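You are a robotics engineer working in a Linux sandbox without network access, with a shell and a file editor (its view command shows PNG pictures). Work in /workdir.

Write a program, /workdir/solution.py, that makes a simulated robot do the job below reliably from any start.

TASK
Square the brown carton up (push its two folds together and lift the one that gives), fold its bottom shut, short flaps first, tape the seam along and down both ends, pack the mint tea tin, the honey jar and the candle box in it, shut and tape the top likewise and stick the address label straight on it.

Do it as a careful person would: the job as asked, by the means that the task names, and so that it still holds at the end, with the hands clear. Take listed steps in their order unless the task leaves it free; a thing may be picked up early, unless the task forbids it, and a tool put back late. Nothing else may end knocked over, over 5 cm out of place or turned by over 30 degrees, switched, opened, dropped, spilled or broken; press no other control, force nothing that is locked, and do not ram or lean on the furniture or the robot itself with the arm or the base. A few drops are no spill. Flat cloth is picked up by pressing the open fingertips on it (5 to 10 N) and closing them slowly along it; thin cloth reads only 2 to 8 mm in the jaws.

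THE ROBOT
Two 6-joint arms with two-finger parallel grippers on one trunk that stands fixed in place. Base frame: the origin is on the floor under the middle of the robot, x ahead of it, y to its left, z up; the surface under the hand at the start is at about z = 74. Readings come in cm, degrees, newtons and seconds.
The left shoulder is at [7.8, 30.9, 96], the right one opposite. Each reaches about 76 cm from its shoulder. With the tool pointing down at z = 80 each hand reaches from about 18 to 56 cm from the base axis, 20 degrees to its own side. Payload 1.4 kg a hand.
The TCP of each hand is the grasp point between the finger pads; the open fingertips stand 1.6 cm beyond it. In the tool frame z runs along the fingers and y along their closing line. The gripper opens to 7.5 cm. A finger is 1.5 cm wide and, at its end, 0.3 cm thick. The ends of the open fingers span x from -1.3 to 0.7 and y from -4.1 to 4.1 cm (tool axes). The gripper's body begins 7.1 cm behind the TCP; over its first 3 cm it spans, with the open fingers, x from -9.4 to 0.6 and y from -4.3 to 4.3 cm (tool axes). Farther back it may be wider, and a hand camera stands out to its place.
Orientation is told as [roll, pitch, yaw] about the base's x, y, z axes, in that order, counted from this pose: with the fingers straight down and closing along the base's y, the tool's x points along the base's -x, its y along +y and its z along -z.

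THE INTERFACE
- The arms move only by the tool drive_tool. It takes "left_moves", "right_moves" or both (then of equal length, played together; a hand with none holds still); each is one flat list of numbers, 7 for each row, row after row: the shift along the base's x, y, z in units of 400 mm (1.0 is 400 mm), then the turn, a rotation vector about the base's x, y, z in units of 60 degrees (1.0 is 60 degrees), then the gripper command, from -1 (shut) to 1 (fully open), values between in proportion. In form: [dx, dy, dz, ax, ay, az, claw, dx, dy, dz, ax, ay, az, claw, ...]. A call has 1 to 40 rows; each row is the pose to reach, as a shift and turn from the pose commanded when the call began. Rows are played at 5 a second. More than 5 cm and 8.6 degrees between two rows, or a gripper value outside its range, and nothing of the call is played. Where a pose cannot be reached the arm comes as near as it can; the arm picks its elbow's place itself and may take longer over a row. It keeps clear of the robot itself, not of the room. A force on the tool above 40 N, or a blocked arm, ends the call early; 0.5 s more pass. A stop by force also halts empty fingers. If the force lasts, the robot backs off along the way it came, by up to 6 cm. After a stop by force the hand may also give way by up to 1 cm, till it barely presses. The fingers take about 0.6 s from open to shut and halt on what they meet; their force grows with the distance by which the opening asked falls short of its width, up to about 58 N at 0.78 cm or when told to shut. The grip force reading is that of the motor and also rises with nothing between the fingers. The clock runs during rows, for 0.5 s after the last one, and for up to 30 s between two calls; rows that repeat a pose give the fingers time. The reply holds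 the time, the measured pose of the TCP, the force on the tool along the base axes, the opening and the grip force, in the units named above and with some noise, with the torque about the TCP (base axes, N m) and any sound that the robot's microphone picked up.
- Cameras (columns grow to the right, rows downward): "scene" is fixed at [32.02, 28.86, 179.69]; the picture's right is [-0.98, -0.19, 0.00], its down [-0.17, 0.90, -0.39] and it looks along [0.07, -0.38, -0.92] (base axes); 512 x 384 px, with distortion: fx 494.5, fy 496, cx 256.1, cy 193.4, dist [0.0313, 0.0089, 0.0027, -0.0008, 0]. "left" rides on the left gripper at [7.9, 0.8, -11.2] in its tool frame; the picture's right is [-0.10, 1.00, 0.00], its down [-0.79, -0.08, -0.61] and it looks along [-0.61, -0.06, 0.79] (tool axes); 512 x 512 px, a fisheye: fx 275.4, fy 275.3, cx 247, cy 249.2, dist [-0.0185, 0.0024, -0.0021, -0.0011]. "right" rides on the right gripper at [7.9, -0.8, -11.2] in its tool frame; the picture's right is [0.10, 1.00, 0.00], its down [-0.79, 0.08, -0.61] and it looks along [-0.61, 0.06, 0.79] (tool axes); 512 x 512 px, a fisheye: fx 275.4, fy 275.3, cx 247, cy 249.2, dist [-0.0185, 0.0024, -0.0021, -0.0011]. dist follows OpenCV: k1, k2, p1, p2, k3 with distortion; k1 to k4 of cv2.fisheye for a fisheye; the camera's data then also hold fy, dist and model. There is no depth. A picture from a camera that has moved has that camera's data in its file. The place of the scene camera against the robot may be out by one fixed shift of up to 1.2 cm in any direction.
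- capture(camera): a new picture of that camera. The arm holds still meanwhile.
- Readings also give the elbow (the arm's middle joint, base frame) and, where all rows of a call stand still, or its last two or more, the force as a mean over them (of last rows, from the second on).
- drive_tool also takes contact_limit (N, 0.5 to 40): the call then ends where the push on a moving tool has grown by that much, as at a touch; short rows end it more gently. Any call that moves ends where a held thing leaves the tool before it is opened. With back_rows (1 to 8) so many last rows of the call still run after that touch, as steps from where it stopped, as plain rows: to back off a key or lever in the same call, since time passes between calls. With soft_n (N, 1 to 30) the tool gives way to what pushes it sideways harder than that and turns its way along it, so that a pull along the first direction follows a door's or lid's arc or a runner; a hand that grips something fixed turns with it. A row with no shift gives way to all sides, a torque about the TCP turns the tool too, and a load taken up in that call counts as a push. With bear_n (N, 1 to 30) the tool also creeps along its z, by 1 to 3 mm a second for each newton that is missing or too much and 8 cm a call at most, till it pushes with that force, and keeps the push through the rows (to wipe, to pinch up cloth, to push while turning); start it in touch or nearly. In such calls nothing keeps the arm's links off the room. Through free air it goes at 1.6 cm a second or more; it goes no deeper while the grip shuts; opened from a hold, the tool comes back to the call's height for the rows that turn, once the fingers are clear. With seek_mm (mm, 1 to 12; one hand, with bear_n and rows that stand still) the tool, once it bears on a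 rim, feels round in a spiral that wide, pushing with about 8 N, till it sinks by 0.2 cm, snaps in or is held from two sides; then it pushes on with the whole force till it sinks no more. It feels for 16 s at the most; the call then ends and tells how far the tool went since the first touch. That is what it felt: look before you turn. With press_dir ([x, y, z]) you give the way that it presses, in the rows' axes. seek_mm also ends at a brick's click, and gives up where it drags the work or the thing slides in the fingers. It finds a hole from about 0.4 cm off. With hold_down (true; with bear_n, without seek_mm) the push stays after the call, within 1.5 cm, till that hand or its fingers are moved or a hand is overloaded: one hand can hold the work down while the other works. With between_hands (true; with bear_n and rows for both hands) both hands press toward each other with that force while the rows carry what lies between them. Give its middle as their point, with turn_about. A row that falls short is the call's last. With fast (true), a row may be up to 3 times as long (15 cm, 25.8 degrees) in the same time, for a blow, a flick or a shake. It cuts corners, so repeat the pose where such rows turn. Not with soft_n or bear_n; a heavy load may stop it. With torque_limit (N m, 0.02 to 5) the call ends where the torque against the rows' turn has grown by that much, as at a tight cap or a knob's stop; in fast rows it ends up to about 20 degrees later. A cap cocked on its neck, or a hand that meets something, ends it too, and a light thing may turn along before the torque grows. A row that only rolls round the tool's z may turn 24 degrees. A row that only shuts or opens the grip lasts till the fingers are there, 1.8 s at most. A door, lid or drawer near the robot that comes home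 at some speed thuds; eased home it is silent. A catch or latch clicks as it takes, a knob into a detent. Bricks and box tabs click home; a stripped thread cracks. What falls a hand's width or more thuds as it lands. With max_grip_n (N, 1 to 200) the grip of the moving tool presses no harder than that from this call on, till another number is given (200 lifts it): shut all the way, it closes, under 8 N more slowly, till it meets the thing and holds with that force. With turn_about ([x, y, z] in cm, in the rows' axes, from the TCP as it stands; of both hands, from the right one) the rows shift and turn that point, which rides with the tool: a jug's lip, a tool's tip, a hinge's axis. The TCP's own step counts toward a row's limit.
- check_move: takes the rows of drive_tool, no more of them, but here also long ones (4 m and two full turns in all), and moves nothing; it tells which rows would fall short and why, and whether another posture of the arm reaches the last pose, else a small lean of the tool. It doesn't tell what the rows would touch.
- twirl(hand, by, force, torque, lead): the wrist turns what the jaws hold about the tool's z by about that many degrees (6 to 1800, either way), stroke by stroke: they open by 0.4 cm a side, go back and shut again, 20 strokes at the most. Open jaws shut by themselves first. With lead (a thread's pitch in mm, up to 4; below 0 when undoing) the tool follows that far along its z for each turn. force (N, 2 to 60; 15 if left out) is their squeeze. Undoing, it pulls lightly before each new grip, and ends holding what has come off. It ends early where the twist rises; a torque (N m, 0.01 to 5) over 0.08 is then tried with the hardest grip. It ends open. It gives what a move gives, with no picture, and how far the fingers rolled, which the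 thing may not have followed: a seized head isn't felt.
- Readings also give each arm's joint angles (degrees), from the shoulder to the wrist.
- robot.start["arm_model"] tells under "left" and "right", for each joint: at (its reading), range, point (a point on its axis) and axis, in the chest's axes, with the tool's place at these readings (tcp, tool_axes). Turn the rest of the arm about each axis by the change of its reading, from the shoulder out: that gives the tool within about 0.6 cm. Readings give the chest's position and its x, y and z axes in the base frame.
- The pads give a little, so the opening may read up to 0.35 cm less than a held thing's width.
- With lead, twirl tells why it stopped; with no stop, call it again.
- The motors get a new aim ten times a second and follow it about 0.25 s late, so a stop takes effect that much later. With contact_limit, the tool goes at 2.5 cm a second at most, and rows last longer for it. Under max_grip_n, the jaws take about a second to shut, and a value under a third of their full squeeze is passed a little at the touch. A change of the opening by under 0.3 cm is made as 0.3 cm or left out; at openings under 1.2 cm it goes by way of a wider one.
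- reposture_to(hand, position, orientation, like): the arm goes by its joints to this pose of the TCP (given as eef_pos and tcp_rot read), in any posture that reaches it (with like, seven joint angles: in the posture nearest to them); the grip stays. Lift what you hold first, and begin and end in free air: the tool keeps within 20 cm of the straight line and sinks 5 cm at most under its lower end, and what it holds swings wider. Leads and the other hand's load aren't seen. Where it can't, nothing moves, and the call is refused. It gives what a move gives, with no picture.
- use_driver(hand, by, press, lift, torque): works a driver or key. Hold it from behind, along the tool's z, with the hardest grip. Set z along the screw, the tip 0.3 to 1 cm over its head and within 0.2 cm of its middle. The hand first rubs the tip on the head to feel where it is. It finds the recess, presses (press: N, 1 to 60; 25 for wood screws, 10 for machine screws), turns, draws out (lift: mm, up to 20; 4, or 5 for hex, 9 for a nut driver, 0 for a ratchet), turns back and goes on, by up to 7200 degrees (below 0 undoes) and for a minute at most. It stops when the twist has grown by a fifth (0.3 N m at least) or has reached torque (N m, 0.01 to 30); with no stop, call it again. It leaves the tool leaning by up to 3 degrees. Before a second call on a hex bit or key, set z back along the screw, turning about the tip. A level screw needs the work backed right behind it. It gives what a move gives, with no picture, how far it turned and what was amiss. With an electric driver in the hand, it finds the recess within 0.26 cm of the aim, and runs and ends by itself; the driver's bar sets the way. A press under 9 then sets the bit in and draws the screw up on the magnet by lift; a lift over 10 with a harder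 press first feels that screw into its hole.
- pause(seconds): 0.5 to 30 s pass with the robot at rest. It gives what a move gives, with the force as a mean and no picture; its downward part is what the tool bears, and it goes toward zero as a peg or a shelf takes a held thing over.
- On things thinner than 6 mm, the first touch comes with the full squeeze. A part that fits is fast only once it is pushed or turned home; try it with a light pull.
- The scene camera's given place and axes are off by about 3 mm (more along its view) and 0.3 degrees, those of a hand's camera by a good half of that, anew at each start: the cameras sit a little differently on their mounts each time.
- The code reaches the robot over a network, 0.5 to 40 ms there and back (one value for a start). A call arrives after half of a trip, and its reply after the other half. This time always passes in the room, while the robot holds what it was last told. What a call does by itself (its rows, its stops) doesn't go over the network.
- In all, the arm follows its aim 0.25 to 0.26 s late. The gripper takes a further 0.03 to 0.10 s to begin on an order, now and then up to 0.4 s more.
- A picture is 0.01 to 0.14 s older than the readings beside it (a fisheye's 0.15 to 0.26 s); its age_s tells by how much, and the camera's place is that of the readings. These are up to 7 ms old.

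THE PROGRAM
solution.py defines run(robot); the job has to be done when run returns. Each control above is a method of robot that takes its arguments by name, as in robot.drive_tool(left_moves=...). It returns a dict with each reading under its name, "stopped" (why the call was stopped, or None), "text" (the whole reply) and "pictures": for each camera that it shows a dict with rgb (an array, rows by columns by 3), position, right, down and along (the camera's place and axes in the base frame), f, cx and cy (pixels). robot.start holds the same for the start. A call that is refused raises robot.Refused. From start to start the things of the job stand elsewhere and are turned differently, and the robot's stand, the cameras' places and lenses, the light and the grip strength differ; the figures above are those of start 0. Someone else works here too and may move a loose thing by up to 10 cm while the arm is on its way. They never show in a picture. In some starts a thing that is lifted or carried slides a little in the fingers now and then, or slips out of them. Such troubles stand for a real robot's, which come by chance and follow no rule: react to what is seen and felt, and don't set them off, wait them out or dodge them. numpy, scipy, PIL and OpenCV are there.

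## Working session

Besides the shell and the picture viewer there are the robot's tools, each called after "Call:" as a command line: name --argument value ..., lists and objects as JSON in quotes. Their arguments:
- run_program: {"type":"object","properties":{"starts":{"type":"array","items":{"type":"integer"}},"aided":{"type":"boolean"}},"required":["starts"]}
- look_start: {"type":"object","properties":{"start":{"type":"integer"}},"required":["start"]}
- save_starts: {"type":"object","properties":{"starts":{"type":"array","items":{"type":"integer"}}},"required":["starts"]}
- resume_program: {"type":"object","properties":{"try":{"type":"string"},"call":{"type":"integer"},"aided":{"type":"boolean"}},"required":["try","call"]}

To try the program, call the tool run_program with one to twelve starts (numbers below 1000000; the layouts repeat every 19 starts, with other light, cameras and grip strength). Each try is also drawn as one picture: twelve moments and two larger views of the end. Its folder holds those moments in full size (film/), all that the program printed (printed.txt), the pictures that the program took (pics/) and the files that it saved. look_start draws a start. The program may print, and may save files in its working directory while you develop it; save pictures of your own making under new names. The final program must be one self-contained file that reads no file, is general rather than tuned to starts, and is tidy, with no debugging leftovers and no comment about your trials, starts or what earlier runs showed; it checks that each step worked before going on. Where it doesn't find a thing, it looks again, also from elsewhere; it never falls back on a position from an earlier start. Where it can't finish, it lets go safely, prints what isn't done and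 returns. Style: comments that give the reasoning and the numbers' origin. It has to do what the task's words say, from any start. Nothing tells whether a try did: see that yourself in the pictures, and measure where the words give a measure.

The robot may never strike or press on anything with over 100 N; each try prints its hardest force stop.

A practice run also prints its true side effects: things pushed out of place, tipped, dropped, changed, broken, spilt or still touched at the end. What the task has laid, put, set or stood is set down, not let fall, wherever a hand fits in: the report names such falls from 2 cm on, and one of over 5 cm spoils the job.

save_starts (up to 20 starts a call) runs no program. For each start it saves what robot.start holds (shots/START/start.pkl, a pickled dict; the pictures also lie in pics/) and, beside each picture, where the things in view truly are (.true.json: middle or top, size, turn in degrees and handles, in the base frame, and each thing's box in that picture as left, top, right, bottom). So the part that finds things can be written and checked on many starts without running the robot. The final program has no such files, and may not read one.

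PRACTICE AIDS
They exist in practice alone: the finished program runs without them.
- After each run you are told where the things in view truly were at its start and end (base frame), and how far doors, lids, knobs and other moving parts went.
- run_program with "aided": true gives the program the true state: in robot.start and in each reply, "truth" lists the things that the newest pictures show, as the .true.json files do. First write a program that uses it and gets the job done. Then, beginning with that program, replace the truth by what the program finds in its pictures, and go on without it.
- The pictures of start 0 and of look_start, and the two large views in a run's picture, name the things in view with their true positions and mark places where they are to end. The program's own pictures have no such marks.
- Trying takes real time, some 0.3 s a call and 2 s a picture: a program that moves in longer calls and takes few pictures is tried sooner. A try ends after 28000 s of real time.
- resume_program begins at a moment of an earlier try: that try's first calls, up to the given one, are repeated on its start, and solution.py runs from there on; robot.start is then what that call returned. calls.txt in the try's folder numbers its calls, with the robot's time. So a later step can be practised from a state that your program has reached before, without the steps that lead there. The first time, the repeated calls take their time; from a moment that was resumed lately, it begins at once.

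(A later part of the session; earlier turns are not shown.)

```bash
cd /workdir && sed -n 1,146p p/a_base.py; sed -n 170,226p p/a_base.py; cat p/d_calib.py
```

```text
"""Makes up a flat carton, packs three goods in it, tapes it shut and labels it.

The arms' readings are off by up to some centimetres, so the program first calibrates both arms from their cameras.
After that every step goes the same way: look, plan the hands' postures against a box model of the room, move,
and look again to see whether it worked. Lengths are in cm, angles in degrees, forces in N.
"""
import math
from contextlib import suppress
from dataclasses import dataclass, replace

import cv2
import numpy as np
from scipy.spatial.transform import Rotation, Slerp


class Trouble(Exception):
    """A step could not be planned or did not work."""


class Stopped(Trouble):
    """The robot ended a move early."""


class Lost(Stopped):
    """The robot says that what it held has left the fingers."""


class Unreachable(Stopped):
    """The robot says that a move would fall short, so it has not been begun."""


# ---------------------------------------------------------------- geometry

X, Y, Z = np.eye(3)
TABLE = 74.0
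RANDOM = np.random.default_rng(0)      # shared by all searches, so that a second attempt finds other postures


def vec(*values):
    return np.array(values, float)


def norm(v):
    return np.linalg.norm(v, axis=-1)


def unit(v):
    return v / norm(v)[..., None]


def dot(a, b):
    return (a * b).sum(-1)


def sin(degrees):
    return np.sin(np.radians(degrees))


def cos(degrees):
    return np.cos(np.radians(degrees))


def wrap(angle, period=360):
    return (angle + period / 2) % period - period / 2


def about(axis, degrees):
    """Rotation matrices about the x, y or z axis (0, 1, 2), one for each angle given."""
    R = np.zeros(np.shape(degrees) + (3, 3))
    i, j = (axis + 1) % 3, (axis + 2) % 3
    R[..., axis, axis] = 1
    R[..., i, i] = R[..., j, j] = cos(degrees)
    R[..., j, i] = sin(degrees)
    R[..., i, j] = -R[..., j, i]
    return R


def rx(degrees):
    return about(0, degrees)


def ry(degrees):
    return about(1, degrees)


def rz(degrees):
    return about(2, degrees)


def turned(rotation_vector):
    return Rotation.from_rotvec(rotation_vector, degrees=True).as_matrix()


def rotvec(R):
    return Rotation.from_matrix(R).as_rotvec(degrees=True)


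def apply(R, v):
    return (R @ v[..., None])[..., 0]


def frame(z, x):
    """The rotation with this z axis whose x axis is nearest to x."""
    z = unit(z)
    x = unit(x - z * (x @ z))
    return np.column_stack([x, np.cross(z, x), z])


def grid(*axes):
    return np.stack(np.meshgrid(*axes, indexing='ij'), -1).reshape(-1, len(axes)).astype(float)


def steps_between(a, b, step, turn):
    return max(1, math.ceil(max(norm(b[0] - a[0]) / step, norm(rotvec(b[1] @ a[1].T)) / turn)))


def between(a, b, count):
    """Evenly spaced poses (position, rotation) after a, up to b."""
    w = rotvec(b[1] @ a[1].T)
    return [(a[0] + (b[0] - a[0]) * t, turned(w * t) @ a[1]) for t in np.arange(1, count + 1) / count]


def box(centre, size, R=np.eye(3)):
    return vec(*centre), R, vec(*size) / 2


def bar(a, b, width, across):
    return box((a + b) / 2, (width, width, norm(b - a) + width * 0.9), frame(b - a, across))


def box_distance(points, boxes):
    """Distance of each point to the nearest box, negative inside it."""
    points = points.astype(np.float32)
    least = np.full(points.shape[:-1], 99, np.float32)
    for centre, R, half in boxes:
        out = np.abs(points @ R.astype(np.float32) - (centre @ R).astype(np.float32)) - half.astype(np.float32)
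        most = np.maximum(np.maximum(out[..., 0], out[..., 1]), out[..., 2])
        out = np.maximum(out, 0)
        least = np.minimum(least, np.where(most > 0, np.sqrt(np.einsum('...i,...i', out, out)), most))
    return least


def balls(points, radius):
    return np.c_[points, np.full(len(points), float(radius))]



def shoulder(side):
    return vec(6, 30 * side, 96)


def chain(side, q):
    """Tool position and rotation for joint angles q, with a point on each joint's axis and that axis."""
    swing = rz(-side * q[..., 0])
    outward, across = swing[..., 0], swing[..., 1]

    def link(pitch, length):
        return length * (outward * sin(pitch)[..., None] + Z * cos(pitch)[..., None])

    pitch = q[..., 1:4].sum(-1)
    base = shoulder(side) + 0 * outward
    hinge = base + 2 * outward
    elbow = hinge + link(q[..., 1], UPPER_ARM)
    knuckle = elbow + link(q[..., 1] + q[..., 2] - ELBOW_BEND, FOREARM)
    wrist = knuckle + link(pitch, WRIST_LINK)
    last = swing @ ry(pitch)
    R = last @ rx(-side * (q[..., 4] - 90)) @ rz(-side * q[..., 5])
    axes = [-side * Z, across, across, across, -side * last[..., 0], -side * R[..., 2]]
    return wrist - R @ WRIST, R, [base, hinge, elbow, knuckle, wrist, wrist], axes


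def forward(side, q):
    return chain(side, q)[:2]


def inverse(side, p, R):
    """Joint angles for tool poses, elbow up. Out of reach the elbow comes out straight."""
    wrist = p + R @ WRIST - shoulder(side)
    azimuth = np.degrees(np.arctan2(wrist[..., 1], wrist[..., 0]))
    swing, z = rz(azimuth), R[..., 2]
    pitch = (np.degrees(np.arctan2(dot(z, swing[..., 0]), z[..., 2])) + 30) % 360 - 30
    q5 = 90 + side * np.degrees(np.arcsin(np.clip(dot(z, swing[..., 1]), -1, 1)))
    axis5 = (swing @ ry(pitch))[..., 0]
    q6 = side * np.degrees(np.arctan2(dot(axis5, R[..., 1]), dot(axis5, R[..., 0])))
    out = np.hypot(wrist[..., 0], wrist[..., 1]) - 2 - WRIST_LINK * sin(pitch)
    up = wrist[..., 2] - WRIST_LINK * cos(pitch)
    bend = np.degrees(np.arccos(np.clip((out ** 2 + up ** 2 - UPPER_ARM ** 2 - FOREARM ** 2) / (2 * UPPER_ARM * FOREARM), -1, 1)))
    q2 = np.degrees(np.arctan2(out, up) - np.arctan2(FOREARM * sin(bend), UPPER_ARM + FOREARM * cos(bend)))
    q3 = bend + ELBOW_BEND
    return np.stack([-side * azimuth, q2, q3, pitch - q2 - q3, q5, q6], -1)


def weight_torques(q):
    """What the arm's own weight puts on each joint, in N m."""
    pitch = q[..., 1:4].sum(-1)
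    wrist = (0.8 + 0.44 * sin(q[..., 4])) * sin(pitch)
    elbow = wrist + 5.07 * sin(q[..., 1] + q[..., 2] - ELBOW_BEND)
    return np.stack([0 * pitch, elbow + 8.1 * sin(q[..., 1]), elbow, wrist, -0.44 * cos(pitch) * cos(q[..., 4]), 0 * pitch], -1)


def tip_at(point, R):
    """The tool pose that puts the fingertips at this point."""
    return point - R @ TIP, R
# ---------------------------------------------------------------- calibration

# Before anything has been seen: nothing on the table is over 8 cm high, except for the leaflet on its stand at the back.
UNSEEN = Space(BODY + [box((60, 0, TABLE), (90, 200, 16)), box((62, -17, 87.3), (1, 66, 32.8), ry(36))])


def calibration_postures(arm, count):
    """Postures that spread all joints over the range that the job uses, with the camera toward the back of the table."""
    q = np.random.default_rng(1).uniform((-25, -20, 45, -40, 35, -105), (65, 60, 140, 75, 145, 105), (12000, 6))
    p, R = forward(arm.side, q)
    inside = (abs(p - vec(38, 15 * arm.side, 96)) < vec(14, 40, 8)).all(1) & (R[:, 2, 2] < -0.2)
    facing = dot(R @ vec(-0.35, 0, 0.94), unit(vec(60, -15, 80) - p - R @ EYE)) > 0.72
    q = q[inside & facing]
    left = list(q[clearance(arm, q, 0, UNSEEN) > 4.5][:count])
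    order = [arm.aim]
    while left:
        order.append(left.pop(int(np.argmin([abs(posture - order[-1]).max() for posture in left]))))
    return order[1:]


def matched_rays(views):
    """SIFT matches between all pairs of views: both views' numbers, and both rays in their cameras' axes."""
    found = []
    for view in views:
        sift = cv2.SIFT_create(1200, contrastThreshold=0.02, enable_precise_upscale=True)
        points, looks = sift.detectAndCompute(cv2.cvtColor(view.rgb, cv2.COLOR_RGB2GRAY), view.mask)
        found.append((view.rays(np.array([point.pt for point in points])), np.sqrt(looks / looks.sum(1, keepdims=True))))
    rows = []
    for i, (rays_i, looks_i) in enumerate(found):
        for j, (rays_j, looks_j) in enumerate(found[:i]):
            alike = looks_i @ looks_j.T
            own, partner = np.arange(len(alike)), alike.argmax(1)
            best, mutual = alike[own, partner], alike.argmax(0)[partner] == own
            alike[own, partner] = 0
            good = mutual & (1 - best < 0.6 * (1 - alike.max(1)))
            if good.sum() >= 8:
                rows.append(np.c_[np.tile((i, j), (good.sum(), 1)), rays_i[good], rays_j[partner[good]]])
    rows = np.vstack(rows)
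    rows = rows[::max(1, len(rows) // 10000)]
    return rows[:, 0].astype(int), rows[:, 1].astype(int), rows[:, 2:5], rows[:, 5:]


def ray_misses(views, matches):
    """By how many pixels each pair of rays misses; a hand camera has 275 pixels to the radian."""
    i, j, a, b = matches
    places, axes = np.array([view.p for view in views]), np.array([view.R for view in views])
    a, b, baseline = apply(axes[i], a), apply(axes[j], b), places[j] - places[i]
    plane_a, plane_b = np.cross(baseline, a), np.cross(baseline, b)
    return 275 * dot(plane_a, b) / np.sqrt(dot(plane_a, plane_a) + dot(plane_b, plane_b) + 1e-6)


def fit_rig(rig, views):
    """Sets the joints' zeros, the arms' shifts and the cameras' mounts so that matching rays meet."""
    matches = matched_rays(views)
    # Spread of each unknown beforehand, after what the robot's description says: first the scene camera, then each arm.
    spread = np.r_[[0.8] * 3, [0.3] * 3, np.tile([6] * 6 + [0.5] * 3 + [0.15] * 3 + [0.2] * 3, 2)]

    def misses(x):
        rig.scene_shift, rig.scene_turn = x[:3], turned(x[3:6])
        for arm, own in zip(rig.arms, x[6:].reshape(2, -1)):
            arm.set_offsets(own[:6], own[6:9])
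            arm.eye_shift, arm.eye_turn = own[9:12], turned(own[12:])
        for view in views:
            view.place(rig)
        return ray_misses(views, matches)

    x = np.zeros(len(spread))
    for scale in np.repeat((30, 15, 8, 4, 2, 1, 0.7, 0.7), 2):      # pixels beyond which a match counts less and less
        miss = misses(x)
        weight = 0.3 / scale / (1 + (miss / scale) ** 2)
        slopes = np.array([(misses(x + d) - miss) * 1000 * weight for d in np.eye(len(x)) / 1000])
        x = x - np.linalg.solve(slopes @ slopes.T + np.diag(spread ** -2), slopes @ (miss * weight) + x / spread ** 2)
    if (abs(misses(x)) < 2).mean() < 0.4:
        raise Trouble('the cameras do not agree with one another')


def calibration_views(rig, count=16):
    for arm in rig.arms:
        park(rig, arm, UNSEEN)
    views = [rig.capture('scene')]
    for arm in rig.arms:
        for q in calibration_postures(arm, count):
            # Three rows at rest, because a hand camera's picture is up to a quarter of a second old.
            travel(rig, arm, arm.pose_at(q), UNSEEN, hold=3)
            views.append(rig.capture(arm.name))
        park(rig, arm, UNSEEN)
    return views
```

```bash
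cd /workdir && cat p/i_square.py
```

```text
# ---------------------------------------------------------------- squaring the carton up

def part_way(carton, change, share):
    """The carton when this share of a change to its fields is made."""
    return replace(carton, **{name: getattr(carton, name) * (1 - share) + to * share for name, to in change.items()})


def flat_place(bench):
    """Where the flat carton leaves room for a leaning hand at each fold, and far enough out to be taken by a flap."""
    flat = bench.carton
    outline = rectangle(0, 0, 0, LENGTH + WIDTH, HEIGHT + 2 * FLAP, 4)[:, 0]
    hands = grid([-26.5, -23, 21], [-6, -2, 2, 6], [5])
    wish = (np.clip(flat.x, 39, 43), np.clip(flat.y, -26, -20), np.clip(flat.yaw, -90, -78))
    gun = bench.things.pop(GUN.name)
    place = bench.best_place(flat, wish, (2, 4, 6), np.vstack([balls(outline, 1.5), balls(hands, 3.5)]))
    bench.note(gun)
    return place


def fold_points(carton, skew):
    """Fingertip points: at the lower left crease, and beside the upper right one when the walls stand at this angle.

    The flat carton gives at 15 to 25 N if the right finger bears on the upper board of its fold. On the lower one it locks.
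    """
    R = rz(carton.yaw)
    crease = vec(carton.x, carton.y, TABLE) + R @ X * (LENGTH - WIDTH * cos(carton.skew)) / 2
    height = WIDTH * sin(skew) - np.interp(skew, (FLAT, 30), (0.4, 1.7))
    return crease + R @ vec(-LENGTH - 0.25, 0, 0.1), crease + R @ vec(0.45 + WIDTH * cos(skew), 0, height)


def open_carton(bench):
    """Slides the carton into the open between the fingers, pushes its folds together and lifts the right one."""
    enough = 45 - 3 * bench.failures
    # An open carton that has been dropped nearer to the robot leaves no room for a hand at its flap, and is slid out again.
    if not bench.carton.lying or bench.carton.skew > enough and bench.carton.x > 32.5:
        return
    rig, left, right = bench.rig, bench.left, bench.right
    place, force = flat_place(bench), min(29 + bench.failures, 31)
    # The stages, at keys 0 to 2: as it lies, at its new place, and open as far as the left finger lets it.
    start = bench.carton.skew if bench.carton.skew > 10 else FLAT
    skews = (start, start, 102)

    def state(key):
        return part_way(bench.carton, dict(x=place.x, y=place.y, yaw=place.yaw), min(key, 1))

    def rotations(most, *leans):
        """The fingers' flat side toward the fold, with a lean from leans[key] across it, and at most this one along it."""
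        def choose(key):
            along, out, flip = grid(np.linspace(-1, 1, 13) * (most if key == 1 else 30), leans[key], (0, 180)).T
            return rz(state(key).yaw) @ rx(along) @ ry(out) @ rz(90 + flip) @ DOWN
        return choose

    # The left finger leans out of the rising wall's way. The right one stands upright: its wedge then meets the upper board.
    choices = {left: rotations(10, (-4, -10, -16, -22, -28), (-30,), (-39,)), right: rotations(30, (-4, 1), (1,), (6,))}
    paths = {arm: lambda key, i=i: fold_points(state(key), np.interp(key, range(3), skews))[i] for i, arm in ((1, right), (0, left))}
    things = Space(BODY + boxes_of(bench.others('carton')), [TABLE_TOP])
    poses, level = {}, {left: 0, right: 0}

    def pose(arm, key, out=0.0, up=0.0, squeeze=0.0):
        p, R = poses[arm](key)
        inward = rz(state(key).yaw) @ X * arm.side
        # The left finger is kept on the table, or it rides up over the thin fold.
        bearing = inward * 2 - Z * (2 + squeeze / 10) if arm is left and up == 0 else NO_FORCE
        return p - inward * out + Z * (up + level[arm]), R, inward * squeeze + bearing

    def hover(_):
        poses.update(plan_tips(rig, paths, range(3), lambda arm, key: things, choices, stiff=6))
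        return {arm: pose(arm, 0, out=1, up=6)[:2] for arm in paths}

    def go(keys, squeezes, **options):
        rig.follow({arm: [pose(arm, key, squeeze=push) for key, push in np.broadcast(keys, squeezes)] for arm in paths}, **options)

    def swing(*angles):
        """The squeeze that holds the carton open falls as it opens, as in a toggle."""
        angles = np.concatenate([np.linspace(a, b, 2 + int(abs(b - a) / 3)) for a, b in zip(angles, angles[1:])])
        keys = np.interp(angles, skews[1:], (1, 2))
        go(keys, np.interp(angles, (10, 14, 22, 30, 45, 60, 72), (force, force - 3, 17, 11, 6, 3.5, 2)) if start == FLAT else 3)
        return slack()

    def slack():
        """How much closer the fingers have come than planned."""
        print('  slack', '%.1f' % ((left.lag - right.lag) @ rz(place.yaw) @ X))  # DEV
        return (left.lag - right.lag) @ rz(place.yaw) @ X

    bench.approach('carton', hover, gap=0)
    rig.follow({arm: [pose(arm, 0, out=1, up=1.5), pose(arm, 0, out=1, up=0.2), pose(arm, 0, out=1)] for arm in paths})
    if start == FLAT:
        # The fold is only 0.8 cm thick, so the right finger feels for the table. After a failure it stays lower.
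        rig.move(right, (*pose(right, 0, out=1, up=-0.5)[:2], -3 * Z), hold=3)
        level[right] = np.clip(right.lag[2], -0.7, 0.7) - 0.3 * (bench.failures % 2)
        print('  level %.1f' % right.lag[2])  # DEV
    for keys in ((0, 0, 0), np.linspace(0, 1, 9)):
        go(keys, 5 if start == FLAT else 2, step=0.6)
        if slack() > 3:
            raise Trouble("a finger slipped off the carton's fold")
    opened = replace(bench.note(place), skew=50).slid(WIDTH / 2 * (cos(50) - cos(start)))
    bench.doubts = [opened]
    if start == FLAT:
        # The right fold is raised a little, so that it is free to give while the squeeze grows.
        go(np.interp((FLAT, FLAT, 5, 7.5, 10), skews[1:], (1, 2)), (8, 11, 14, 14, 14))
        for push in np.linspace(17, force, 5):
            go(np.interp([10], skews[1:], (1, 2)), push, hold=2)
    # Where the carton has only tilted up, flat as it was, the fingers stay too far apart.
    if swing(max(start, 10), max(start, 45)) < -1.2:
        go(np.linspace(1.4, 1, 12), 6)
        rig.follow({arm: [pose(arm, 1, out=2, up=1)] for arm in paths})
        raise Trouble('the carton does not open')
    swing(45, skews[2])
    rig.robot.pause(seconds=8)
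    # The right finger may have slid over the upper fold, so it stays high until it is past it.
    high, last = np.interp((62, 44), skews[1:], (1, 2))
    go(np.linspace(2, high, 9), 0)
    rig.follow({left: [pose(left, last), pose(left, last, out=1.5, up=1.5)],
                right: [pose(right, high, out=5, up=0.5), pose(right, last, out=1.5)]})
    park(rig, left, bench.space('carton').plus(opened.boxes()))
    # Right before the shoulder its flap is hard to reach, so it is pushed into the room that the left hand has left.
    room = [box_distance(opened.slid(-far).edges()[0], things.things).min() for far in range(25)]
    far = next(far for far in range(25) if opened.slid(-far).y > -21 or room[far] < min(3.5, room[0] - 0.5) or far == 24)
    bench.doubts = [opened.slid(-far)]
    rig.move(right, pose(right, last, out=-far), pose(right, last, out=3 - far))
    if bench.settle_doubt(skew=14).skew < enough:
        raise Trouble('the carton does not stay open')


def pinch(carton, name, x, bend=0, back=0):
    """A pose with a flap between the jaws, or that far back from there, the hand bent against the flap by this angle.

    x: offset along the hinge, the hand's turn in the flap's plane, a half turn about the fingers, and the grip's depth.
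    """
    hinge, out, _ = carton.flap(name, getattr(carton, name))
    _, up, fold = carton.flap(name, getattr(carton, name) + bend)
    along = np.cross(fold, up)
    R = np.stack([along, fold, up], -1) @ ry(x[..., 1]) @ rz(180 * (x[..., 2] > 0)) @ DOWN
    return hinge + along * x[..., :1] + out * (FLAP - x[..., 3:4]) + unit(out + 2 * up) * back, R


def cramp(x):
    """The cost of a pinch in which the flap's edge comes near the gripper's body, 7.1 cm behind the pads, or the camera."""
    R = ry(x[:, 1]) @ rz(180 * (x[:, 2] > 0)) @ DOWN
    points = point_of(x[:, 0], 0, -x[:, 3]) + np.array([R @ vec(-9.4, 0, -7.1), R @ vec(-4.5, 0, -7.1), R @ vec(8.6, 0, -12.1)])
    room = box_distance(points, [box((0, 0, -FLAP), (LENGTH, LENGTH, 2 * FLAP))]).T - (0, 0, 2)
    return 30 * np.maximum(1.2 - room.min(1), 0) ** 2


def jam(x, failures):
    """The cost of a pinch in which a flap that cannot give way blocks the jaws' rack, 5.3 cm behind the pads."""
    return 30 * np.maximum(x[:, 3] + 0.6 + 0.3 * failures - 5.3 * cos(x[:, 1]), 0) ** 2


def take_flaps(rig, poses):
    """Shuts the jaws of each arm on a flap. poses(back): {arm: pose}."""
    rig.follow({arm: [poses(6)[arm], pose] for arm, pose in poses(0).items()})
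    if max(norm(arm.lag) for arm in poses(0)) > 1.8:
        raise Trouble("a finger met the edge of the carton's flap")
    for arm in poses(0):
        arm.grip = 0
    rig.follow({arm: [pose] for arm, pose in poses(0).items()}, hold=6, max_grip_n=30)
    if not all(0.15 < arm.gap < 1 for arm in poses(0)):
        raise Trouble("the fingers missed the carton's flap")


class FlapGrips:
    """Each hand holds one of two opposite flaps. Their moves are told as changes to the carton's fields."""

    def __init__(self, bench, names, farthest, last):
        """Takes the flaps. farthest: the largest change that the hands will have to make. last: where they will let go."""
        self.bench, self.rig, self.last, self.plans = bench, bench.rig, last, {}
        self.names = dict(zip(self.rig.arms, names if names == SHORT else names[::-1]))
        carton = bench.approach('carton', lambda carton: self.plan(carton, replace(carton, **farthest)), gap=4.5, skew=4)
        take_flaps(self.rig, lambda back: self.poses(carton, back))

    def pose(self, arm, carton, x, back):
        """x[4]: how far the hand leans outward at least, which keeps the two apart while the carton is still narrow."""
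        name = self.names[arm]
        return pinch(carton, name, x, np.clip(-x[..., 4] - getattr(carton, name), -20, 0), back)

    def poses(self, carton, back=0):
        return {arm: self.pose(arm, carton, x, back) for arm, x in self.plans.items()}

    def plan(self, carton, farthest):
        self.plans.clear()
        for arm in self.rig.arms * 2:
            other, reach = self.rig.other(arm), 7 if self.names[arm] in LONG else 4

            def cost(x):
                total = norm(x[:, [0, 1, 4]] / (3, 20, 8)) ** 2 + 3 * (3.5 - x[:, 3]) + cramp(x) + jam(x, self.bench.failures)
                for now, back in ((carton, 0), (carton, 6), (farthest, 0), (replace(carton, **self.last), 6)):
                    loose = [now.boxes()[4 + (SHORT + LONG).index(name)] for name in SHORT + LONG if name not in self.names.values()]
                    space = self.bench.space('carton').plus(work=loose)
                    if other in self.plans:
                        space = space.beside(other, other.solve(*self.pose(other, now, self.plans[other], back))[0], 4.5)
                    total = posture_cost(arm, *self.pose(arm, now, x, back), 4.5, space, total, 1.5, 200)
                return total

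            self.plans[arm], _ = search(cost, (-reach, -55, -1, 2.2, 0), (reach, 55, 1, 3.5, 20), 800, 3)
            cost(self.plans[arm][None]); print('  hand pair', arm.name, self.plans[arm], '%.0f' % _)  # DEV
        return self.poses(carton, 6)

    def go(self, change, **options):
        """The flaps swing round their hinges, so the way is taken in steps of a few degrees."""
        carton = self.bench.carton
        count = 1 + int(max(abs(to - getattr(carton, name)) for name, to in change.items()) / 6)
        way = [self.poses(part_way(carton, change, share)) for share in np.arange(1, count + 1) / count]
        self.rig.follow({arm: [poses[arm] for poses in way] for arm in self.plans}, **options)
        self.bench.note(replace(carton, **change))

    def let_go(self):
        """Waits until the creases have set, and eases the flaps back to where they will stay."""
        self.rig.robot.pause(seconds=7)
        for arm in self.rig.arms:
            arm.trim = np.zeros(6)
        self.go(self.last)
        for arm in self.rig.arms:
            arm.grip = 3.5
        self.go(self.last, hold=3)
        self.rig.follow({arm: [pose] for arm, pose in self.poses(self.bench.carton, 6).items()}, step=1.5)


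def shear(bench, held):
    """Each hand takes a long flap of the standing carton, and they move past each other till the walls meet at this angle.

    The flaps are bent outward meanwhile, which clears the way for the short ones.
    """
    grips = FlapGrips(bench, LONG, dict(skew=held, near=-55, far=-55), dict(skew=90, near=-20, far=-20))
    bench.doubts = [replace(bench.carton, skew=skew, near=-20, far=-20) for skew in np.linspace(90, bench.carton.skew, 3)]
    grips.go(dict(near=-20, far=-20))
    grips.go(dict(skew=held), hold=6, steer=bench.rig.arms)
    grips.go(dict(near=-55, far=-55), hold=3)
    grips.go(dict(near=-5, far=-5))
    grips.let_go()
    return bench.settle_doubt(skew=14)


def set_square(bench):
    """Card springs back by a third, so the creases have to be held at about 140 degrees to stay square."""
    held = 142
    for _ in range(4):
        if abs(bench.carton.skew - 90) < 4:
            return
        before = bench.carton.skew
        skew = shear(bench, held if before < 90 else 65).skew
        held = min(held + (90 - skew) / 0.62, 155)
    raise Trouble('the carton does not stay square')


# ---------------------------------------------------------------- moving it and turning it over

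def stands_at(carton, place, slack=2.5):
    """slack: in cm, and in two degrees."""
    return not carton.lying and max(norm((carton.x - place.x, carton.y - place.y)), abs(carton.yaw - place.yaw) / 2) < slack


def slide(bench, place, slack=2.5):
    """Slides the standing carton to this place. Fingertips slip on its walls, so two opposite corners sit in the open jaws."""
    rig, aim, gap, plans = bench.rig, dict(x=place.x, y=place.y, yaw=place.yaw), 4.5, {}
    # Squeezed across its corners, a carton with no tape on it would go out of square.
    squeeze = 6 if bench.carton.under else 1

    def corner(arm, carton):
        middle, half, _ = carton.wall(arm.name)
        return middle + half * arm.side + 2 * Z

    def straddle(arm, carton, x, off=0):
        """x: the hand's turn from the line that halves the corner, its roll, its lean and a half turn about the fingers."""
        halving = carton.R @ rz(45 - 90 * arm.side)
        # A right angle lies on the half circle over the two fingertips. Board and fingers take up 0.8 cm.
        middle = rz(-x[..., 0])[..., 0] * gap / 2 * cos(x[..., 1:2]) - X * (0.8 + off)
        R = rz(x[..., 0]) @ rx(x[..., 1]) @ ry(-x[..., 2]) @ rz(180 * (x[..., 3] > 0)) @ DOWN
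        return tip_at(corner(arm, carton) + middle @ halving.T, halving @ R)

    def hover(carton):
        def cost(arm, x):
            total = norm(x[:, :2] / (12, 25)) ** 2
            for now in carton, replace(carton, **aim):
                for off in 0, 3.5:
                    total = posture_cost(arm, *straddle(arm, now, x, off), gap, bench.space('carton').plus(work=now.boxes()), total, 1.5)
            return total

        plans.update(best_hand([arm], cost, (-22, -35, 15, -1), (22, 35, 85, 1), "take the carton's corner") for arm in rig.arms)
        return {arm: straddle(arm, carton, x, 3.5) for arm, x in plans.items()}

    def go(carton, holds):
        """The table's friction holds the soft arms back. In line with the two, only the lag that they share is due to it."""
        along = unit(corner(rig.right, carton) - corner(rig.left, carton))
        rig.follow({arm: [(*straddle(arm, carton, x), (along * arm.side * squeeze + making_up[arm]) * hold) for hold in holds]
                    for arm, x in plans.items()}, step=0.7)
        across, shared = np.cross(Z, along), (rig.left.lag + rig.right.lag) @ along / 2
        for arm in rig.arms:
            making_up[arm] = making_up[arm] - along * shared - across * (arm.lag @ across)
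            if norm(arm.lag) > 4:
                raise Trouble("a hand slipped off the carton's corner")

    for tries_left in (2, 1, 0):
        if stands_at(bench.carton, place, slack if tries_left else slack + 1.2):
            return
        if not tries_left:
            raise Trouble('the carton has not come to its place')
        start, making_up = bench.approach('carton', hover, gap), dict.fromkeys(rig.arms, NO_FORCE)
        end = replace(start, **aim)
        for arm in rig.arms:
            rig.settle(arm)
        go(start, np.linspace(0, 1, 6))
        for share in *np.linspace(0, 1, 3 + int(max(norm(corner(arm, end) - corner(arm, start)) for arm in rig.arms) / 2))[1:], 1, 1:
            # With both fingers on the carton the robot may take it for held, and then for lost.
            with suppress(Lost):
                go(bench.note(part_way(start, aim, share)), [1])
        with suppress(Lost):
            go(end, np.linspace(1, 0, 6))
        for arm in rig.arms:
            arm.grip = gap + 1
        rig.follow({arm: [straddle(arm, end, x), straddle(arm, end, x, 3.5)] for arm, x in plans.items()})
        bench.look(end, *rig.arms, aim=True)
        print('  SLIDE err', fmt([getattr(bench.carton, k) - to for k, to in aim.items()]), *[x.round() for x in plans.values()], flaps_text())  # DEV


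def carry(bench, place, arms):
    """Takes the carton by its far long flap, the upper one as it lies, and stands it at this place with that end up.

    The hand keeps its hold; returns a function that lets go.
    """
    rig, plan = bench.rig, []

    def state(carton, x, share):
        """x[4] and x[5]: the flap's bend as the carton lies and as it stands, which spares the wrist its extremes."""
        bent = replace(carton, far=-x[..., 4]) if carton.lying else carton
        return part_way(bent, dict(x=place.x, y=place.y, yaw=place.yaw, lying=0, far=x[..., 5] if carton.lying else carton.far), share)

    def pose(carton, x, share, back=0):
        if share:
            return pinch(state(carton, x, share), 'far', x, 0, back)
        return pinch(carton, 'far', x, state(carton, x, 0).far - carton.far, back)

    def hover(carton):
        def cost(arm, x):
            space = bench.space('carton').beside(rig.other(arm))
            # Held beside its centre of mass, the carton would turn in the jaws.
            total = norm((x[:, [0, 1, 4, 5]] - (WIDTH / 2 * cos(carton.skew), 0, 0, 0)) / (2, 25, 14, 6)) ** 2
            total += 2 * (3.5 - x[:, 3]) + cramp(x) + jam(x, bench.failures) * (bench.failures > 1 or not carton.lying)
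            for share, up, back in (0, 0, 0), (0, 0, 6), (1, 0, 0), (1, 0, 6), (0.25, 4, 0), (0.5, 4, 0), (0.75, 4, 0), (1, 4, 0):
                p, R = pose(carton, x, share, back)
                work = () if up else state(carton, x[0], share).boxes()[:7]
                total = posture_cost(arm, p + up * carton.lying * Z, R, 4, space.plus(work=work), total, 1.5)
            return total

        plan[:] = arm, x = best_hand(arms, cost, (-6, -50, -1, 2.4, 5, 0), (7, 50, 1, 3.5, 48, 15), 'take the carton by its flap')
        return {arm: pose(carton, x, 0, 6)}

    def let_go():
        rig.jaws(arm, 3)
        rig.move(arm, pose(carton, x, 1, 6), step=1.5)

    for arm in rig.arms:
        park(rig, arm, bench.space())
    carton = bench.approach('carton', hover, gap=6)
    arm, x = plan
    take_flaps(rig, lambda back: {arm: pose(carton, x, 0, back)})
    bench.doubts = [carton] if carton.lying else []
    bench.note(replace(state(carton, x, 1), far=0 if carton.lying else carton.far))
    way = [pose(carton, x, share) for share in np.linspace(0.01, 1, 10)]
    rig.move(arm, *[(p + Z * min(4, 2 + i) * carton.lying, R) for i, (p, R) in enumerate(way)], step=1.5)
    rig.settle(arm)
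    # Jaws that shut at an angle to the flap hold it about a centimetre nearer to its edge.
    rig.move(arm, raised(way[-1], 1.2 * carton.lying), step=0.6, hold=2)
    return let_go


def stand_up(bench, place, slack=2.5):
    if not stands_at(bench.carton, place, slack):
        carry(bench, place, bench.rig.arms)()
        if bench.look(bench.carton, *bench.rig.arms, aim=True, skew=8).lying:
            raise Trouble('the carton does not stand')


def tip_over(bench):
    """Tips the carton off its open flaps and onto its far wall, by pressing on its taped bottom near that edge.

    At 30 degrees or a little more the flaps slip back on the table, so it lies down almost in place.
    """
    rig, arm, plan = bench.rig, bench.right, []

    def press(carton, x, angle, slip=0):
        """x: the hand's outward lean at the start and 11 cm farther out, its lean along the edge and a half turn.

        slip: how far the flaps have come back. The hand's narrow side faces the rising bottom.
        """
        lever = rx(-angle) @ vec(0, -2, HEIGHT + FLAP + 0.1)
        lean = x[..., 0] + (x[..., 1] - x[..., 0]) * (lever[1] + 2 - slip) / 11
        R = carton.R @ rx(lean) @ rz(180 * (x[..., 3] > 0)) @ ry(x[..., 2]) @ DOWN
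        return *tip_at(carton.at(*lever + (0, WIDTH / 2 + 0.2 - slip, -HEIGHT / 2 - FLAP)), R), -5 * carton.R @ unit(lever)

    def hover(carton):
        def cost(_, x):
            space, total = bench.space('carton').beside(bench.left), norm(x[:, :3] / (15, 8, 15)) ** 2
            for angle, slip, up in (42, 0, 0), (0, 0, 0), (0, 0, 3), (52, 8, 0), (52, 8, 6):
                pose = raised(press(carton, x, angle, slip), up)
                total = posture_cost(arm, *pose, 0, space.plus(work=() if angle else carton.boxes()), total, 1.5, keep=100)
            return total

        plan[:] = best_hand([arm], cost, (-10, -10, -30, -1), (30, 45, 10, 1), 'tip the carton over')[1:]
        return {arm: raised(press(carton, *plan, 0), 3)}

    park(rig, bench.left, bench.space())
    carton = bench.approach('carton', hover, gap=0)
    rig.move(arm, raised(press(carton, *plan, 0), 2))
    rig.settle(arm)
    # Once it lies, the open end counts as the upper one.
    bench.doubts = [Carton(*carton.at(0, 8, 0)[:2], carton.yaw, under=90, lying=1)]
    rig.move(arm, press(carton, *plan, 0)[:2], *[press(carton, *plan, angle) for angle in (0, 0, 0, *range(18))])
    borne = arm.lag[2]
    for angle in range(18, 43 + 3 * bench.failures, 3):
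        rig.move(arm, press(carton, *plan, angle))
        print('  tip', angle, fmt(arm.lag @ carton.R))  # DEV
        if arm.lag[2] < borne - 1.5:
            break
    rig.move(arm, press(carton, *plan, 52, 8)[:2], raised(press(carton, *plan, 52, 8), 6), step=0.6)
    if not bench.settle_doubt(skew=6).lying:
        raise Trouble('the carton does not tip over')
```

```bash
cd /workdir && cat p/j_flaps.py; sed -n 1,150p p/k_tape.py
```

```text
# ---------------------------------------------------------------- the flaps

# The force near a flap's edge after 0, 15, 30 and 45 degrees of bend. A long crease that is new is stiff until it breaks.
SHORT_CREASE, LONG_CREASE, NEW_CREASE = (0, 3.5, 3.5, 3.5), (0, 1.7, 3.3, 5), (0, 5.5, 3.5, 3.5)
HOLD = 12              # pressed down this hard, the carton stays put under those forces: the table's friction is 0.4
FIRM_HOLD = 16         # on a flap that slopes, the fingertip needs more so as not to slide


def rest_angle(held):
    """Where a flap comes to rest after it has been held at this angle for some seconds, as measured."""
    return 0.62 * held - 3.5 * np.sign(held)


def push_flaps(bench, jobs, holding=None, avoid=None):
    """Pushes flaps round their hinges with the fingertips, which stay there. Returns their ways back.

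    jobs: {arm: (flap, angle, offset along its hinge)}. holding: the force with which the other hand presses the carton down,
    or 0 if it grips it. avoid: {arm: more boxes to keep clear of at the end}.
    """
    rig, carton = bench.rig, bench.carton
    way = {arm: np.sign(to - getattr(carton, name)) for arm, (name, to, _) in jobs.items()}
    spans = {arm: abs(to - getattr(carton, name)) + 18 for arm, (name, to, _) in jobs.items()}
    span, pressing = max(spans.values()), [arm for arm, (_, to, _) in jobs.items() if abs(to - 90) < 20]

    def angle(arm, share):
        """Both fingers go round at the same rate, so that their forces on the carton cancel."""
        return jobs[arm][1] - way[arm] * max(spans[arm] - span * share, 0)

    def moved(arm, share):
        return max(0, (angle(arm, share) - getattr(carton, jobs[arm][0])) * way[arm])

    def state(share):
        return replace(carton, **{name: getattr(carton, name) + moved(arm, share) * way[arm] for arm, (name, _, _) in jobs.items()})

    def point(arm, share):
        name, _, offset = jobs[arm]
        hinge, out, fold = carton.flap(name, angle(arm, share))
        # A flap that leans toward the finger is met by its edge. Outward, the finger leaps ahead when the crease breaks.
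        radius = FLAP - np.interp(angle(arm, share) * way[arm], (-55, -20, 5, 40), (0.4, 1.7, 1.7, 1.7 if way[arm] > 0 else 2.7))
        return hinge + out * radius - fold * 0.4 * way[arm] + unit(carton.wall(name)[1]) * offset

    def force(arm, share):
        name = jobs[arm][0]
        crease = SHORT_CREASE if name in SHORT else NEW_CREASE if carton.under and abs(getattr(carton, name)) < 6 else LONG_CREASE
        push = carton.flap(name, angle(arm, share))[2] * way[arm] * np.interp(moved(arm, share), (0, 15, 30, 45), crease)
        # A hand that has laid its flap level holds the carton down while the other goes on.
        return push - Z * np.interp(span * share - spans[arm], (0, 15), (0, 8)) * (arm in pressing)

    def space_at(arm, share):
        return bench.space('carton').plus(work=state(share).boxes() + [PLATFORM_BERTH, *(avoid or {}).get(arm, [])] * (share == 1))

    keys = np.linspace(0, 1, 2 + int(span / 40)).tolist()
    poses = plan_tips(rig, {arm: lambda share, arm=arm: point(arm, share) for arm in jobs}, keys, space_at, pressing=pressing)
    starts = {arm: backed(poses[arm](0), 2.5) for arm in jobs}
    bring(rig, {arm: start if arm.solve(*start)[1] > 1 else poses[arm](0) for arm, start in starts.items()}, bench.space(), 0)
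    for arm in jobs:
        rig.settle(arm)
    # A finger that falls behind slides toward the hinge and shoves the carton away, so they go in short steps.
    shares = np.linspace(0, 1, int(span / 2.2))
    paths = {arm: [(*poses[arm](share), force(arm, share)) for share in shares] for arm in jobs}
    if holding is not None:
        paths[rig.other(arm)] = [(*rig.other(arm).goal, -force(arm, share) * (1, 1, 0) - holding * Z) for share in shares]
    rig.follow(paths, steer=list(jobs if holding else paths))
    bench.note(state(1))
    ways_back = {}
    for arm, (name, to, _) in jobs.items():
        free = np.interp(rest_angle(to) * way[arm] - 15, (angle(arm, 0) * way[arm], to * way[arm]), (0, 1))
        ways_back[arm] = [poses[arm](share) for share in np.linspace(1, free, 8)]
    return ways_back


def let_flaps_go(bench, ways_back, names):
    """Waits until the creases have set, and takes the fingers back as the flaps spring after them."""
    bench.rig.robot.pause(seconds=8)
    for arm in ways_back:
        arm.trim = np.zeros(6)
    bench.rig.follow(ways_back)
    bench.note(replace(bench.carton, **{name: rest_angle(getattr(bench.carton, name)) for name in names}))
    for arm in ways_back:
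        back_off(bench.rig, arm, bench.space(), 3)


def inspect(bench, names, *arms):
    """Looks at the carton and measures the angles of these flaps."""
    carton = bench.look(bench.carton, *arms, aim=True, skew=3)
    for name in names:
        angle, score = flap_angle(bench.views, carton, name, -75, 125)
        print(f'  FLAPS {name} {angle:.0f} ({score:.2f}) | true', flaps_text())  # DEV
        if score > 0.22 and (name in LONG or min(carton.near, carton.far) < 25):
            carton = replace(carton, **{name: angle})
    return bench.note(carton)


def bend_until(bench, names, angle, done):
    """Bends opposite flaps until done(angles) says that they stand right. Both at once, so that the light carton stays put."""
    arms = bench.rig.arms if names == SHORT else bench.rig.arms[::-1]
    for tries_left in (3, 2, 1, 0):
        if done(vec(*[getattr(bench.carton, name) for name in names])).all():
            return
        if not tries_left:
            raise Trouble(f'the {" and ".join(names)} flaps do not stay as they are bent')
        let_flaps_go(bench, push_flaps(bench, {arm: (name, angle, 0) for arm, name in zip(arms, names)}), names)
        inspect(bench, names, *arms)


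def fold_short_top_flaps(bench):
    """The goods keep the left flap from being bent far enough to stay, so the left hand holds it. Returns a function that lets go."""
    rig, left, right = bench.rig, bench.left, bench.right
    covering = [replace(bench.carton, near=angle).boxes()[6] for angle in (50, 70, 90)]
    back = push_flaps(bench, {left: ('left', 100, 4.5), right: ('right', 156, 2)}, avoid={left: covering})
    rig.move(left, (*left.goal, -FIRM_HOLD * Z))
    let_flaps_go(bench, {right: back[right]}, ['right'])
    if inspect(bench, ['right'], right).right < 87:
        let_flaps_go(bench, push_flaps(bench, {right: ('right', 162, 2)}, FIRM_HOLD), ['right'])
        if inspect(bench, ['right'], right).right < 85:
            raise Trouble('the right flap does not stay down')

    def let_go():
        left.trim = np.zeros(6)
        rig.move(left, backed(left.goal, 5))
        bench.note(replace(bench.carton, left=90))

    return let_go


def fold_shut(bench, fold_short_flaps):
    """Folds all four flaps. The long ones spring back halfway, and are pressed down as they are taped.

    fold_short_flaps(bench) leaves the left hand holding the carton, and returns a function that lets go.
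    """
    rig, carton = bench.rig, bench.carton
    if min(carton.near, carton.far) > 35:
        return
    # Each is pushed close to the hand that holds the carton, or it swings round that hand.
    offset = -0.5 if carton.under else 2
    first, second = jobs = [(bench.right, ('near', 89, offset)), (bench.left, ('far', 89, offset - 4))]
    let_go = holding = None
    if max(carton.near, carton.far) < 25:
        if min(carton.left, carton.right) < 87:
            bend_until(bench, LONG, -35, lambda angles: angles < -3)
        let_go, holding = fold_short_flaps(bench), FIRM_HOLD if carton.under else 0
    elif carton.far > carton.near:
        second, first = jobs
    # The hand that has shut one long flap holds the carton down by it while the other is shut.
    back = push_flaps(bench, dict([first]), holding)
    rig.move(first[0], (*first[0].goal, -HOLD * Z))
    if let_go:
        let_go()
    back.update(push_flaps(bench, dict([second]), HOLD))
    let_flaps_go(bench, back, LONG)
    carton = inspect(bench, LONG, *rig.arms)
    if min(carton.near, carton.far) <= 35:
        raise Trouble('the long flaps do not stay as they are bent')
# ---------------------------------------------------------------- taping

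TOP, END, ROLLER_RADIUS = HEIGHT / 2 + BOARD, LENGTH / 2 + BOARD / 2, 1.2


@dataclass
class Face:
    """A face of the shut carton as the roller runs over it, in the carton's frame."""
    way: np.ndarray
    inward: np.ndarray
    height: float          # from the carton's middle
    edge: float            # where it ends, along the way
    leans: tuple           # places along the way, and the gun's lean there: 90 is upright, 0 with the handle level to the left

    def point(self, along):
        return self.way * along - self.inward * self.height

    def spot(self, along, off=0.0):
        """The roller's middle and the gun's lean."""
        return self.point(along) - self.inward * (ROLLER_RADIUS + off), np.interp(along, *self.leans)


# The roll touches a face once the handle trails by 41 degrees; the wrist does not have the range for much less than that.
RIGHT_END = Face(Z, -X, END, TOP, ((0.5, 5), (124, 118)))
SEAM = Face(-X, -Z, TOP, END, ((-11, -7, -2, 4, 9.5), (118, 100, 95, 70, 38)))
LEFT_END = Face(-Z, X, END, math.inf, ((0,), (36,)))
HANDOVER, TAPE_END, CUT_LEAN = -2, 1.5, 55
READY, SIGHTING = (vec(15.5, 0, 10.5), 102), (vec(15.5, 0, 7.5), 110)
FIRST_HALF = [RIGHT_END.spot(-2.8, 2.6), RIGHT_END.spot(TOP), SEAM.spot(HANDOVER + 1)]
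SECOND_HALF = [SEAM.spot(HANDOVER), SEAM.spot(4), SEAM.spot(END), LEFT_END.spot(-TOP, 1), LEFT_END.spot(TAPE_END),
               (LEFT_END.spot(TAPE_END, 1)[0], CUT_LEAN)]
WAY_BACK = [(vec(-16, 0, 10), 60), (vec(-4, 0, 10.5), 76), (vec(9, 0, 10), 95)]


def gun_pose(carton, point, lean):
    R, (g, G) = carton.R @ ry(lean) @ rx(90), WORK_GRIPS[carton.under]
    return carton.at(*point) + R @ (g - ROLLER), R @ G


def work_place(bench, carton, room):
    """A place where the carton can be folded and taped: the stroke takes nearly all the range of the right wrist."""
    arm, space = bench.right, Space(BODY + boxes_of(bench.others('carton', GUN.name)))
    held, arm.held = arm.held, in_hand(GUN_BALLS, *WORK_GRIPS[carton.under])
    wish, give = (38, -21, -56), (1.5, 3, 3)

    def awkward(places):
        cartons = replace(carton, x=places[:, 0], y=places[:, 1], yaw=places[:, 2])
        # The left arm holds the carton from the far side, and must not have to reach across the right hand's way.
        beyond = dot(ARM_BASES[1][0] - cartons.at(), cartons.R[..., 1])
        total = norm((places - wish) / give) ** 2 + np.maximum(1 - beyond, 0) ** 2 / 2
        # The start of the stroke is farthest out, and has to be in reach even if the carton comes to stand a little askew.
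        total += strain(arm.solve(*gun_pose(replace(cartons, yaw=cartons.yaw + 2.5), *FIRST_HALF[0]))[1])
        for spot in [READY, *FIRST_HALF[:2], *SECOND_HALF[2:]]:
            total = posture_cost(arm, *gun_pose(cartons, *spot), HANDLE_WIDTH, space, total, room=2.5, keep=150)
        return total - norm((places - wish) / give) ** 2

    place = bench.best_place(carton, wish, give, np.vstack([balls(rectangle(0, 0, 0, LENGTH, WIDTH, 4)[:, 0], 3), room]), awkward)
    arm.held = held
    return place


class Stroke:
    """The tape gun on its way over the carton.

    At the roller the arm yields a centimetre to each newton, and the tape drags with 2 to 6 N. So the gun goes in short
    steps, each of which makes up for the lag and the drift of the last, and it feels where the edges are.
    """

    def __init__(self, bench):
        self.rig, self.arm, self.carton = bench.rig, bench.right, bench.carton
        self.face, self.lean, self.aside, self.drag = RIGHT_END, READY[1], 0.0, 1.2
        self.veer = 0.0      # how far the roller is to be beside the seam at the left end
        self.bench = bench  # DEV

    @property
    def roller(self):
        (p, R), (_, g, G) = self.arm.pose, self.arm.cargo
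        return (p + R @ ((ROLLER - g) @ G) - self.carton.at()) @ self.carton.R

    def go(self, point, lean, press=0.0, pull=0.0, **options):
        track = self.veer * np.clip(-point[0] / END, 0, 1)
        p, R = gun_pose(self.carton, point + (track + self.aside) * Y, lean)
        force = self.carton.R @ (self.face.inward * press + self.face.way * pull)
        self.rig.move(self.arm, (p, R, np.r_[force, np.cross(self.carton.at(*point) - p, force)]), **options)
        self.lean, self.aside = lean, np.clip(self.aside + 0.6 * (track - self.roller[1]), -2.5, 2.5)
        show_roller(self, point, press, pull)  # DEV

    def land(self):
        """Drawn backward, the gun cuts the tape, so it has to be moving up when it first touches."""
        self.go(*RIGHT_END.spot(-2.8, 2.6), hold=2)
        self.go(*RIGHT_END.spot(-2, 0.5))
        self.go(*RIGHT_END.spot(-1), 3)

    def roll(self, until):
        """Rolls to this place on the face, or till the roller sinks over its edge. Returns how deep the face was felt to lie."""
        face = self.face
        aim, level = self.roller @ face.way, self.roller @ face.inward
        while self.roller @ face.way < until - 0.7:
            ending = self.roller @ face.way > face.edge - 2.8
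            aim += 0.7 if ending else 1.5
            self.go(*face.spot(aim), 4 if ending else 5.5, self.drag)
            lag, depth = aim - self.roller @ face.way, self.roller @ face.inward
            if ending and depth > level + 0.9:
                break
            if lag > 4 or depth > 2 - face.height:
                raise Trouble('the tape gun does not roll along the carton')
            self.drag, level = np.clip(self.drag + 0.7 * lag, -2, 8), level if ending else depth
        return level + ROLLER_RADIUS

    def roll_onto(self, face):
        """Rolls over the edge onto the next face. The roller leaps off there, and is brought back so that no part stays bare."""
        along = self.roll(self.face.edge + 4) + 1.7
        self.face, self.drag = face, max(self.drag, 1)
        pull = self.drag if self.roller @ face.way < along else 0
        for _ in range(4):
            self.go(*face.spot(along, 0.3), 0, pull)
            lag = along - self.roller @ face.way
            if abs(lag) < 0.6:
                break
            pull = np.clip(pull + 0.9 * lag, -2, 8)
        for press in (3, 5.5):
            self.go(*face.spot(along), press, max(pull, 0))

    def cut(self):
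        """Leant far back over the tape, the gun cuts it about 2 cm behind the roller."""
        for lean in (44, CUT_LEAN):
            self.go(self.face.spot(self.roller @ self.face.way)[0], lean, 4)

    def leave(self):
        u, _, w = self.face.spot(self.roller @ self.face.way, 3)[0]
        self.go(vec(u, 0, w + 1), self.lean)
        self.go(vec(u, 0, 10), np.clip(self.lean, 60, 115))
        self.go(*WAY_BACK[-1], step=2)


def steadying_pose(bench, spots, gap, above, low, high, wish):
    """A pose in which the left hand can press on the shut carton while the gun passes these spots.

    low, high and wish: its u and v, the way that it leans, how far, and its turn about the fingers.
    """
    left, right, carton = bench.left, bench.right, replace(bench.carton, near=90, far=90)
    space = bench.space('carton').plus([PLATFORM_BERTH], carton.boxes())
    for spot in spots:
        space = space.beside(right, right.solve(*gun_pose(carton, *spot))[0], HANDLE_WIDTH)

    def pose(x):
        return tip_at(carton.at(0, 0, TOP) + x[..., :2] @ carton.R.T[:2], carton.R @ rz(x[..., 2]) @ ry(-x[..., 3]) @ rz(x[..., 4]) @ DOWN)

    def cost(arm, x):
        total = 4 * norm((x - wish) / np.subtract(high, low)) ** 2 + strain(arm.solve(*raised(pose(x), above))[1])
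```

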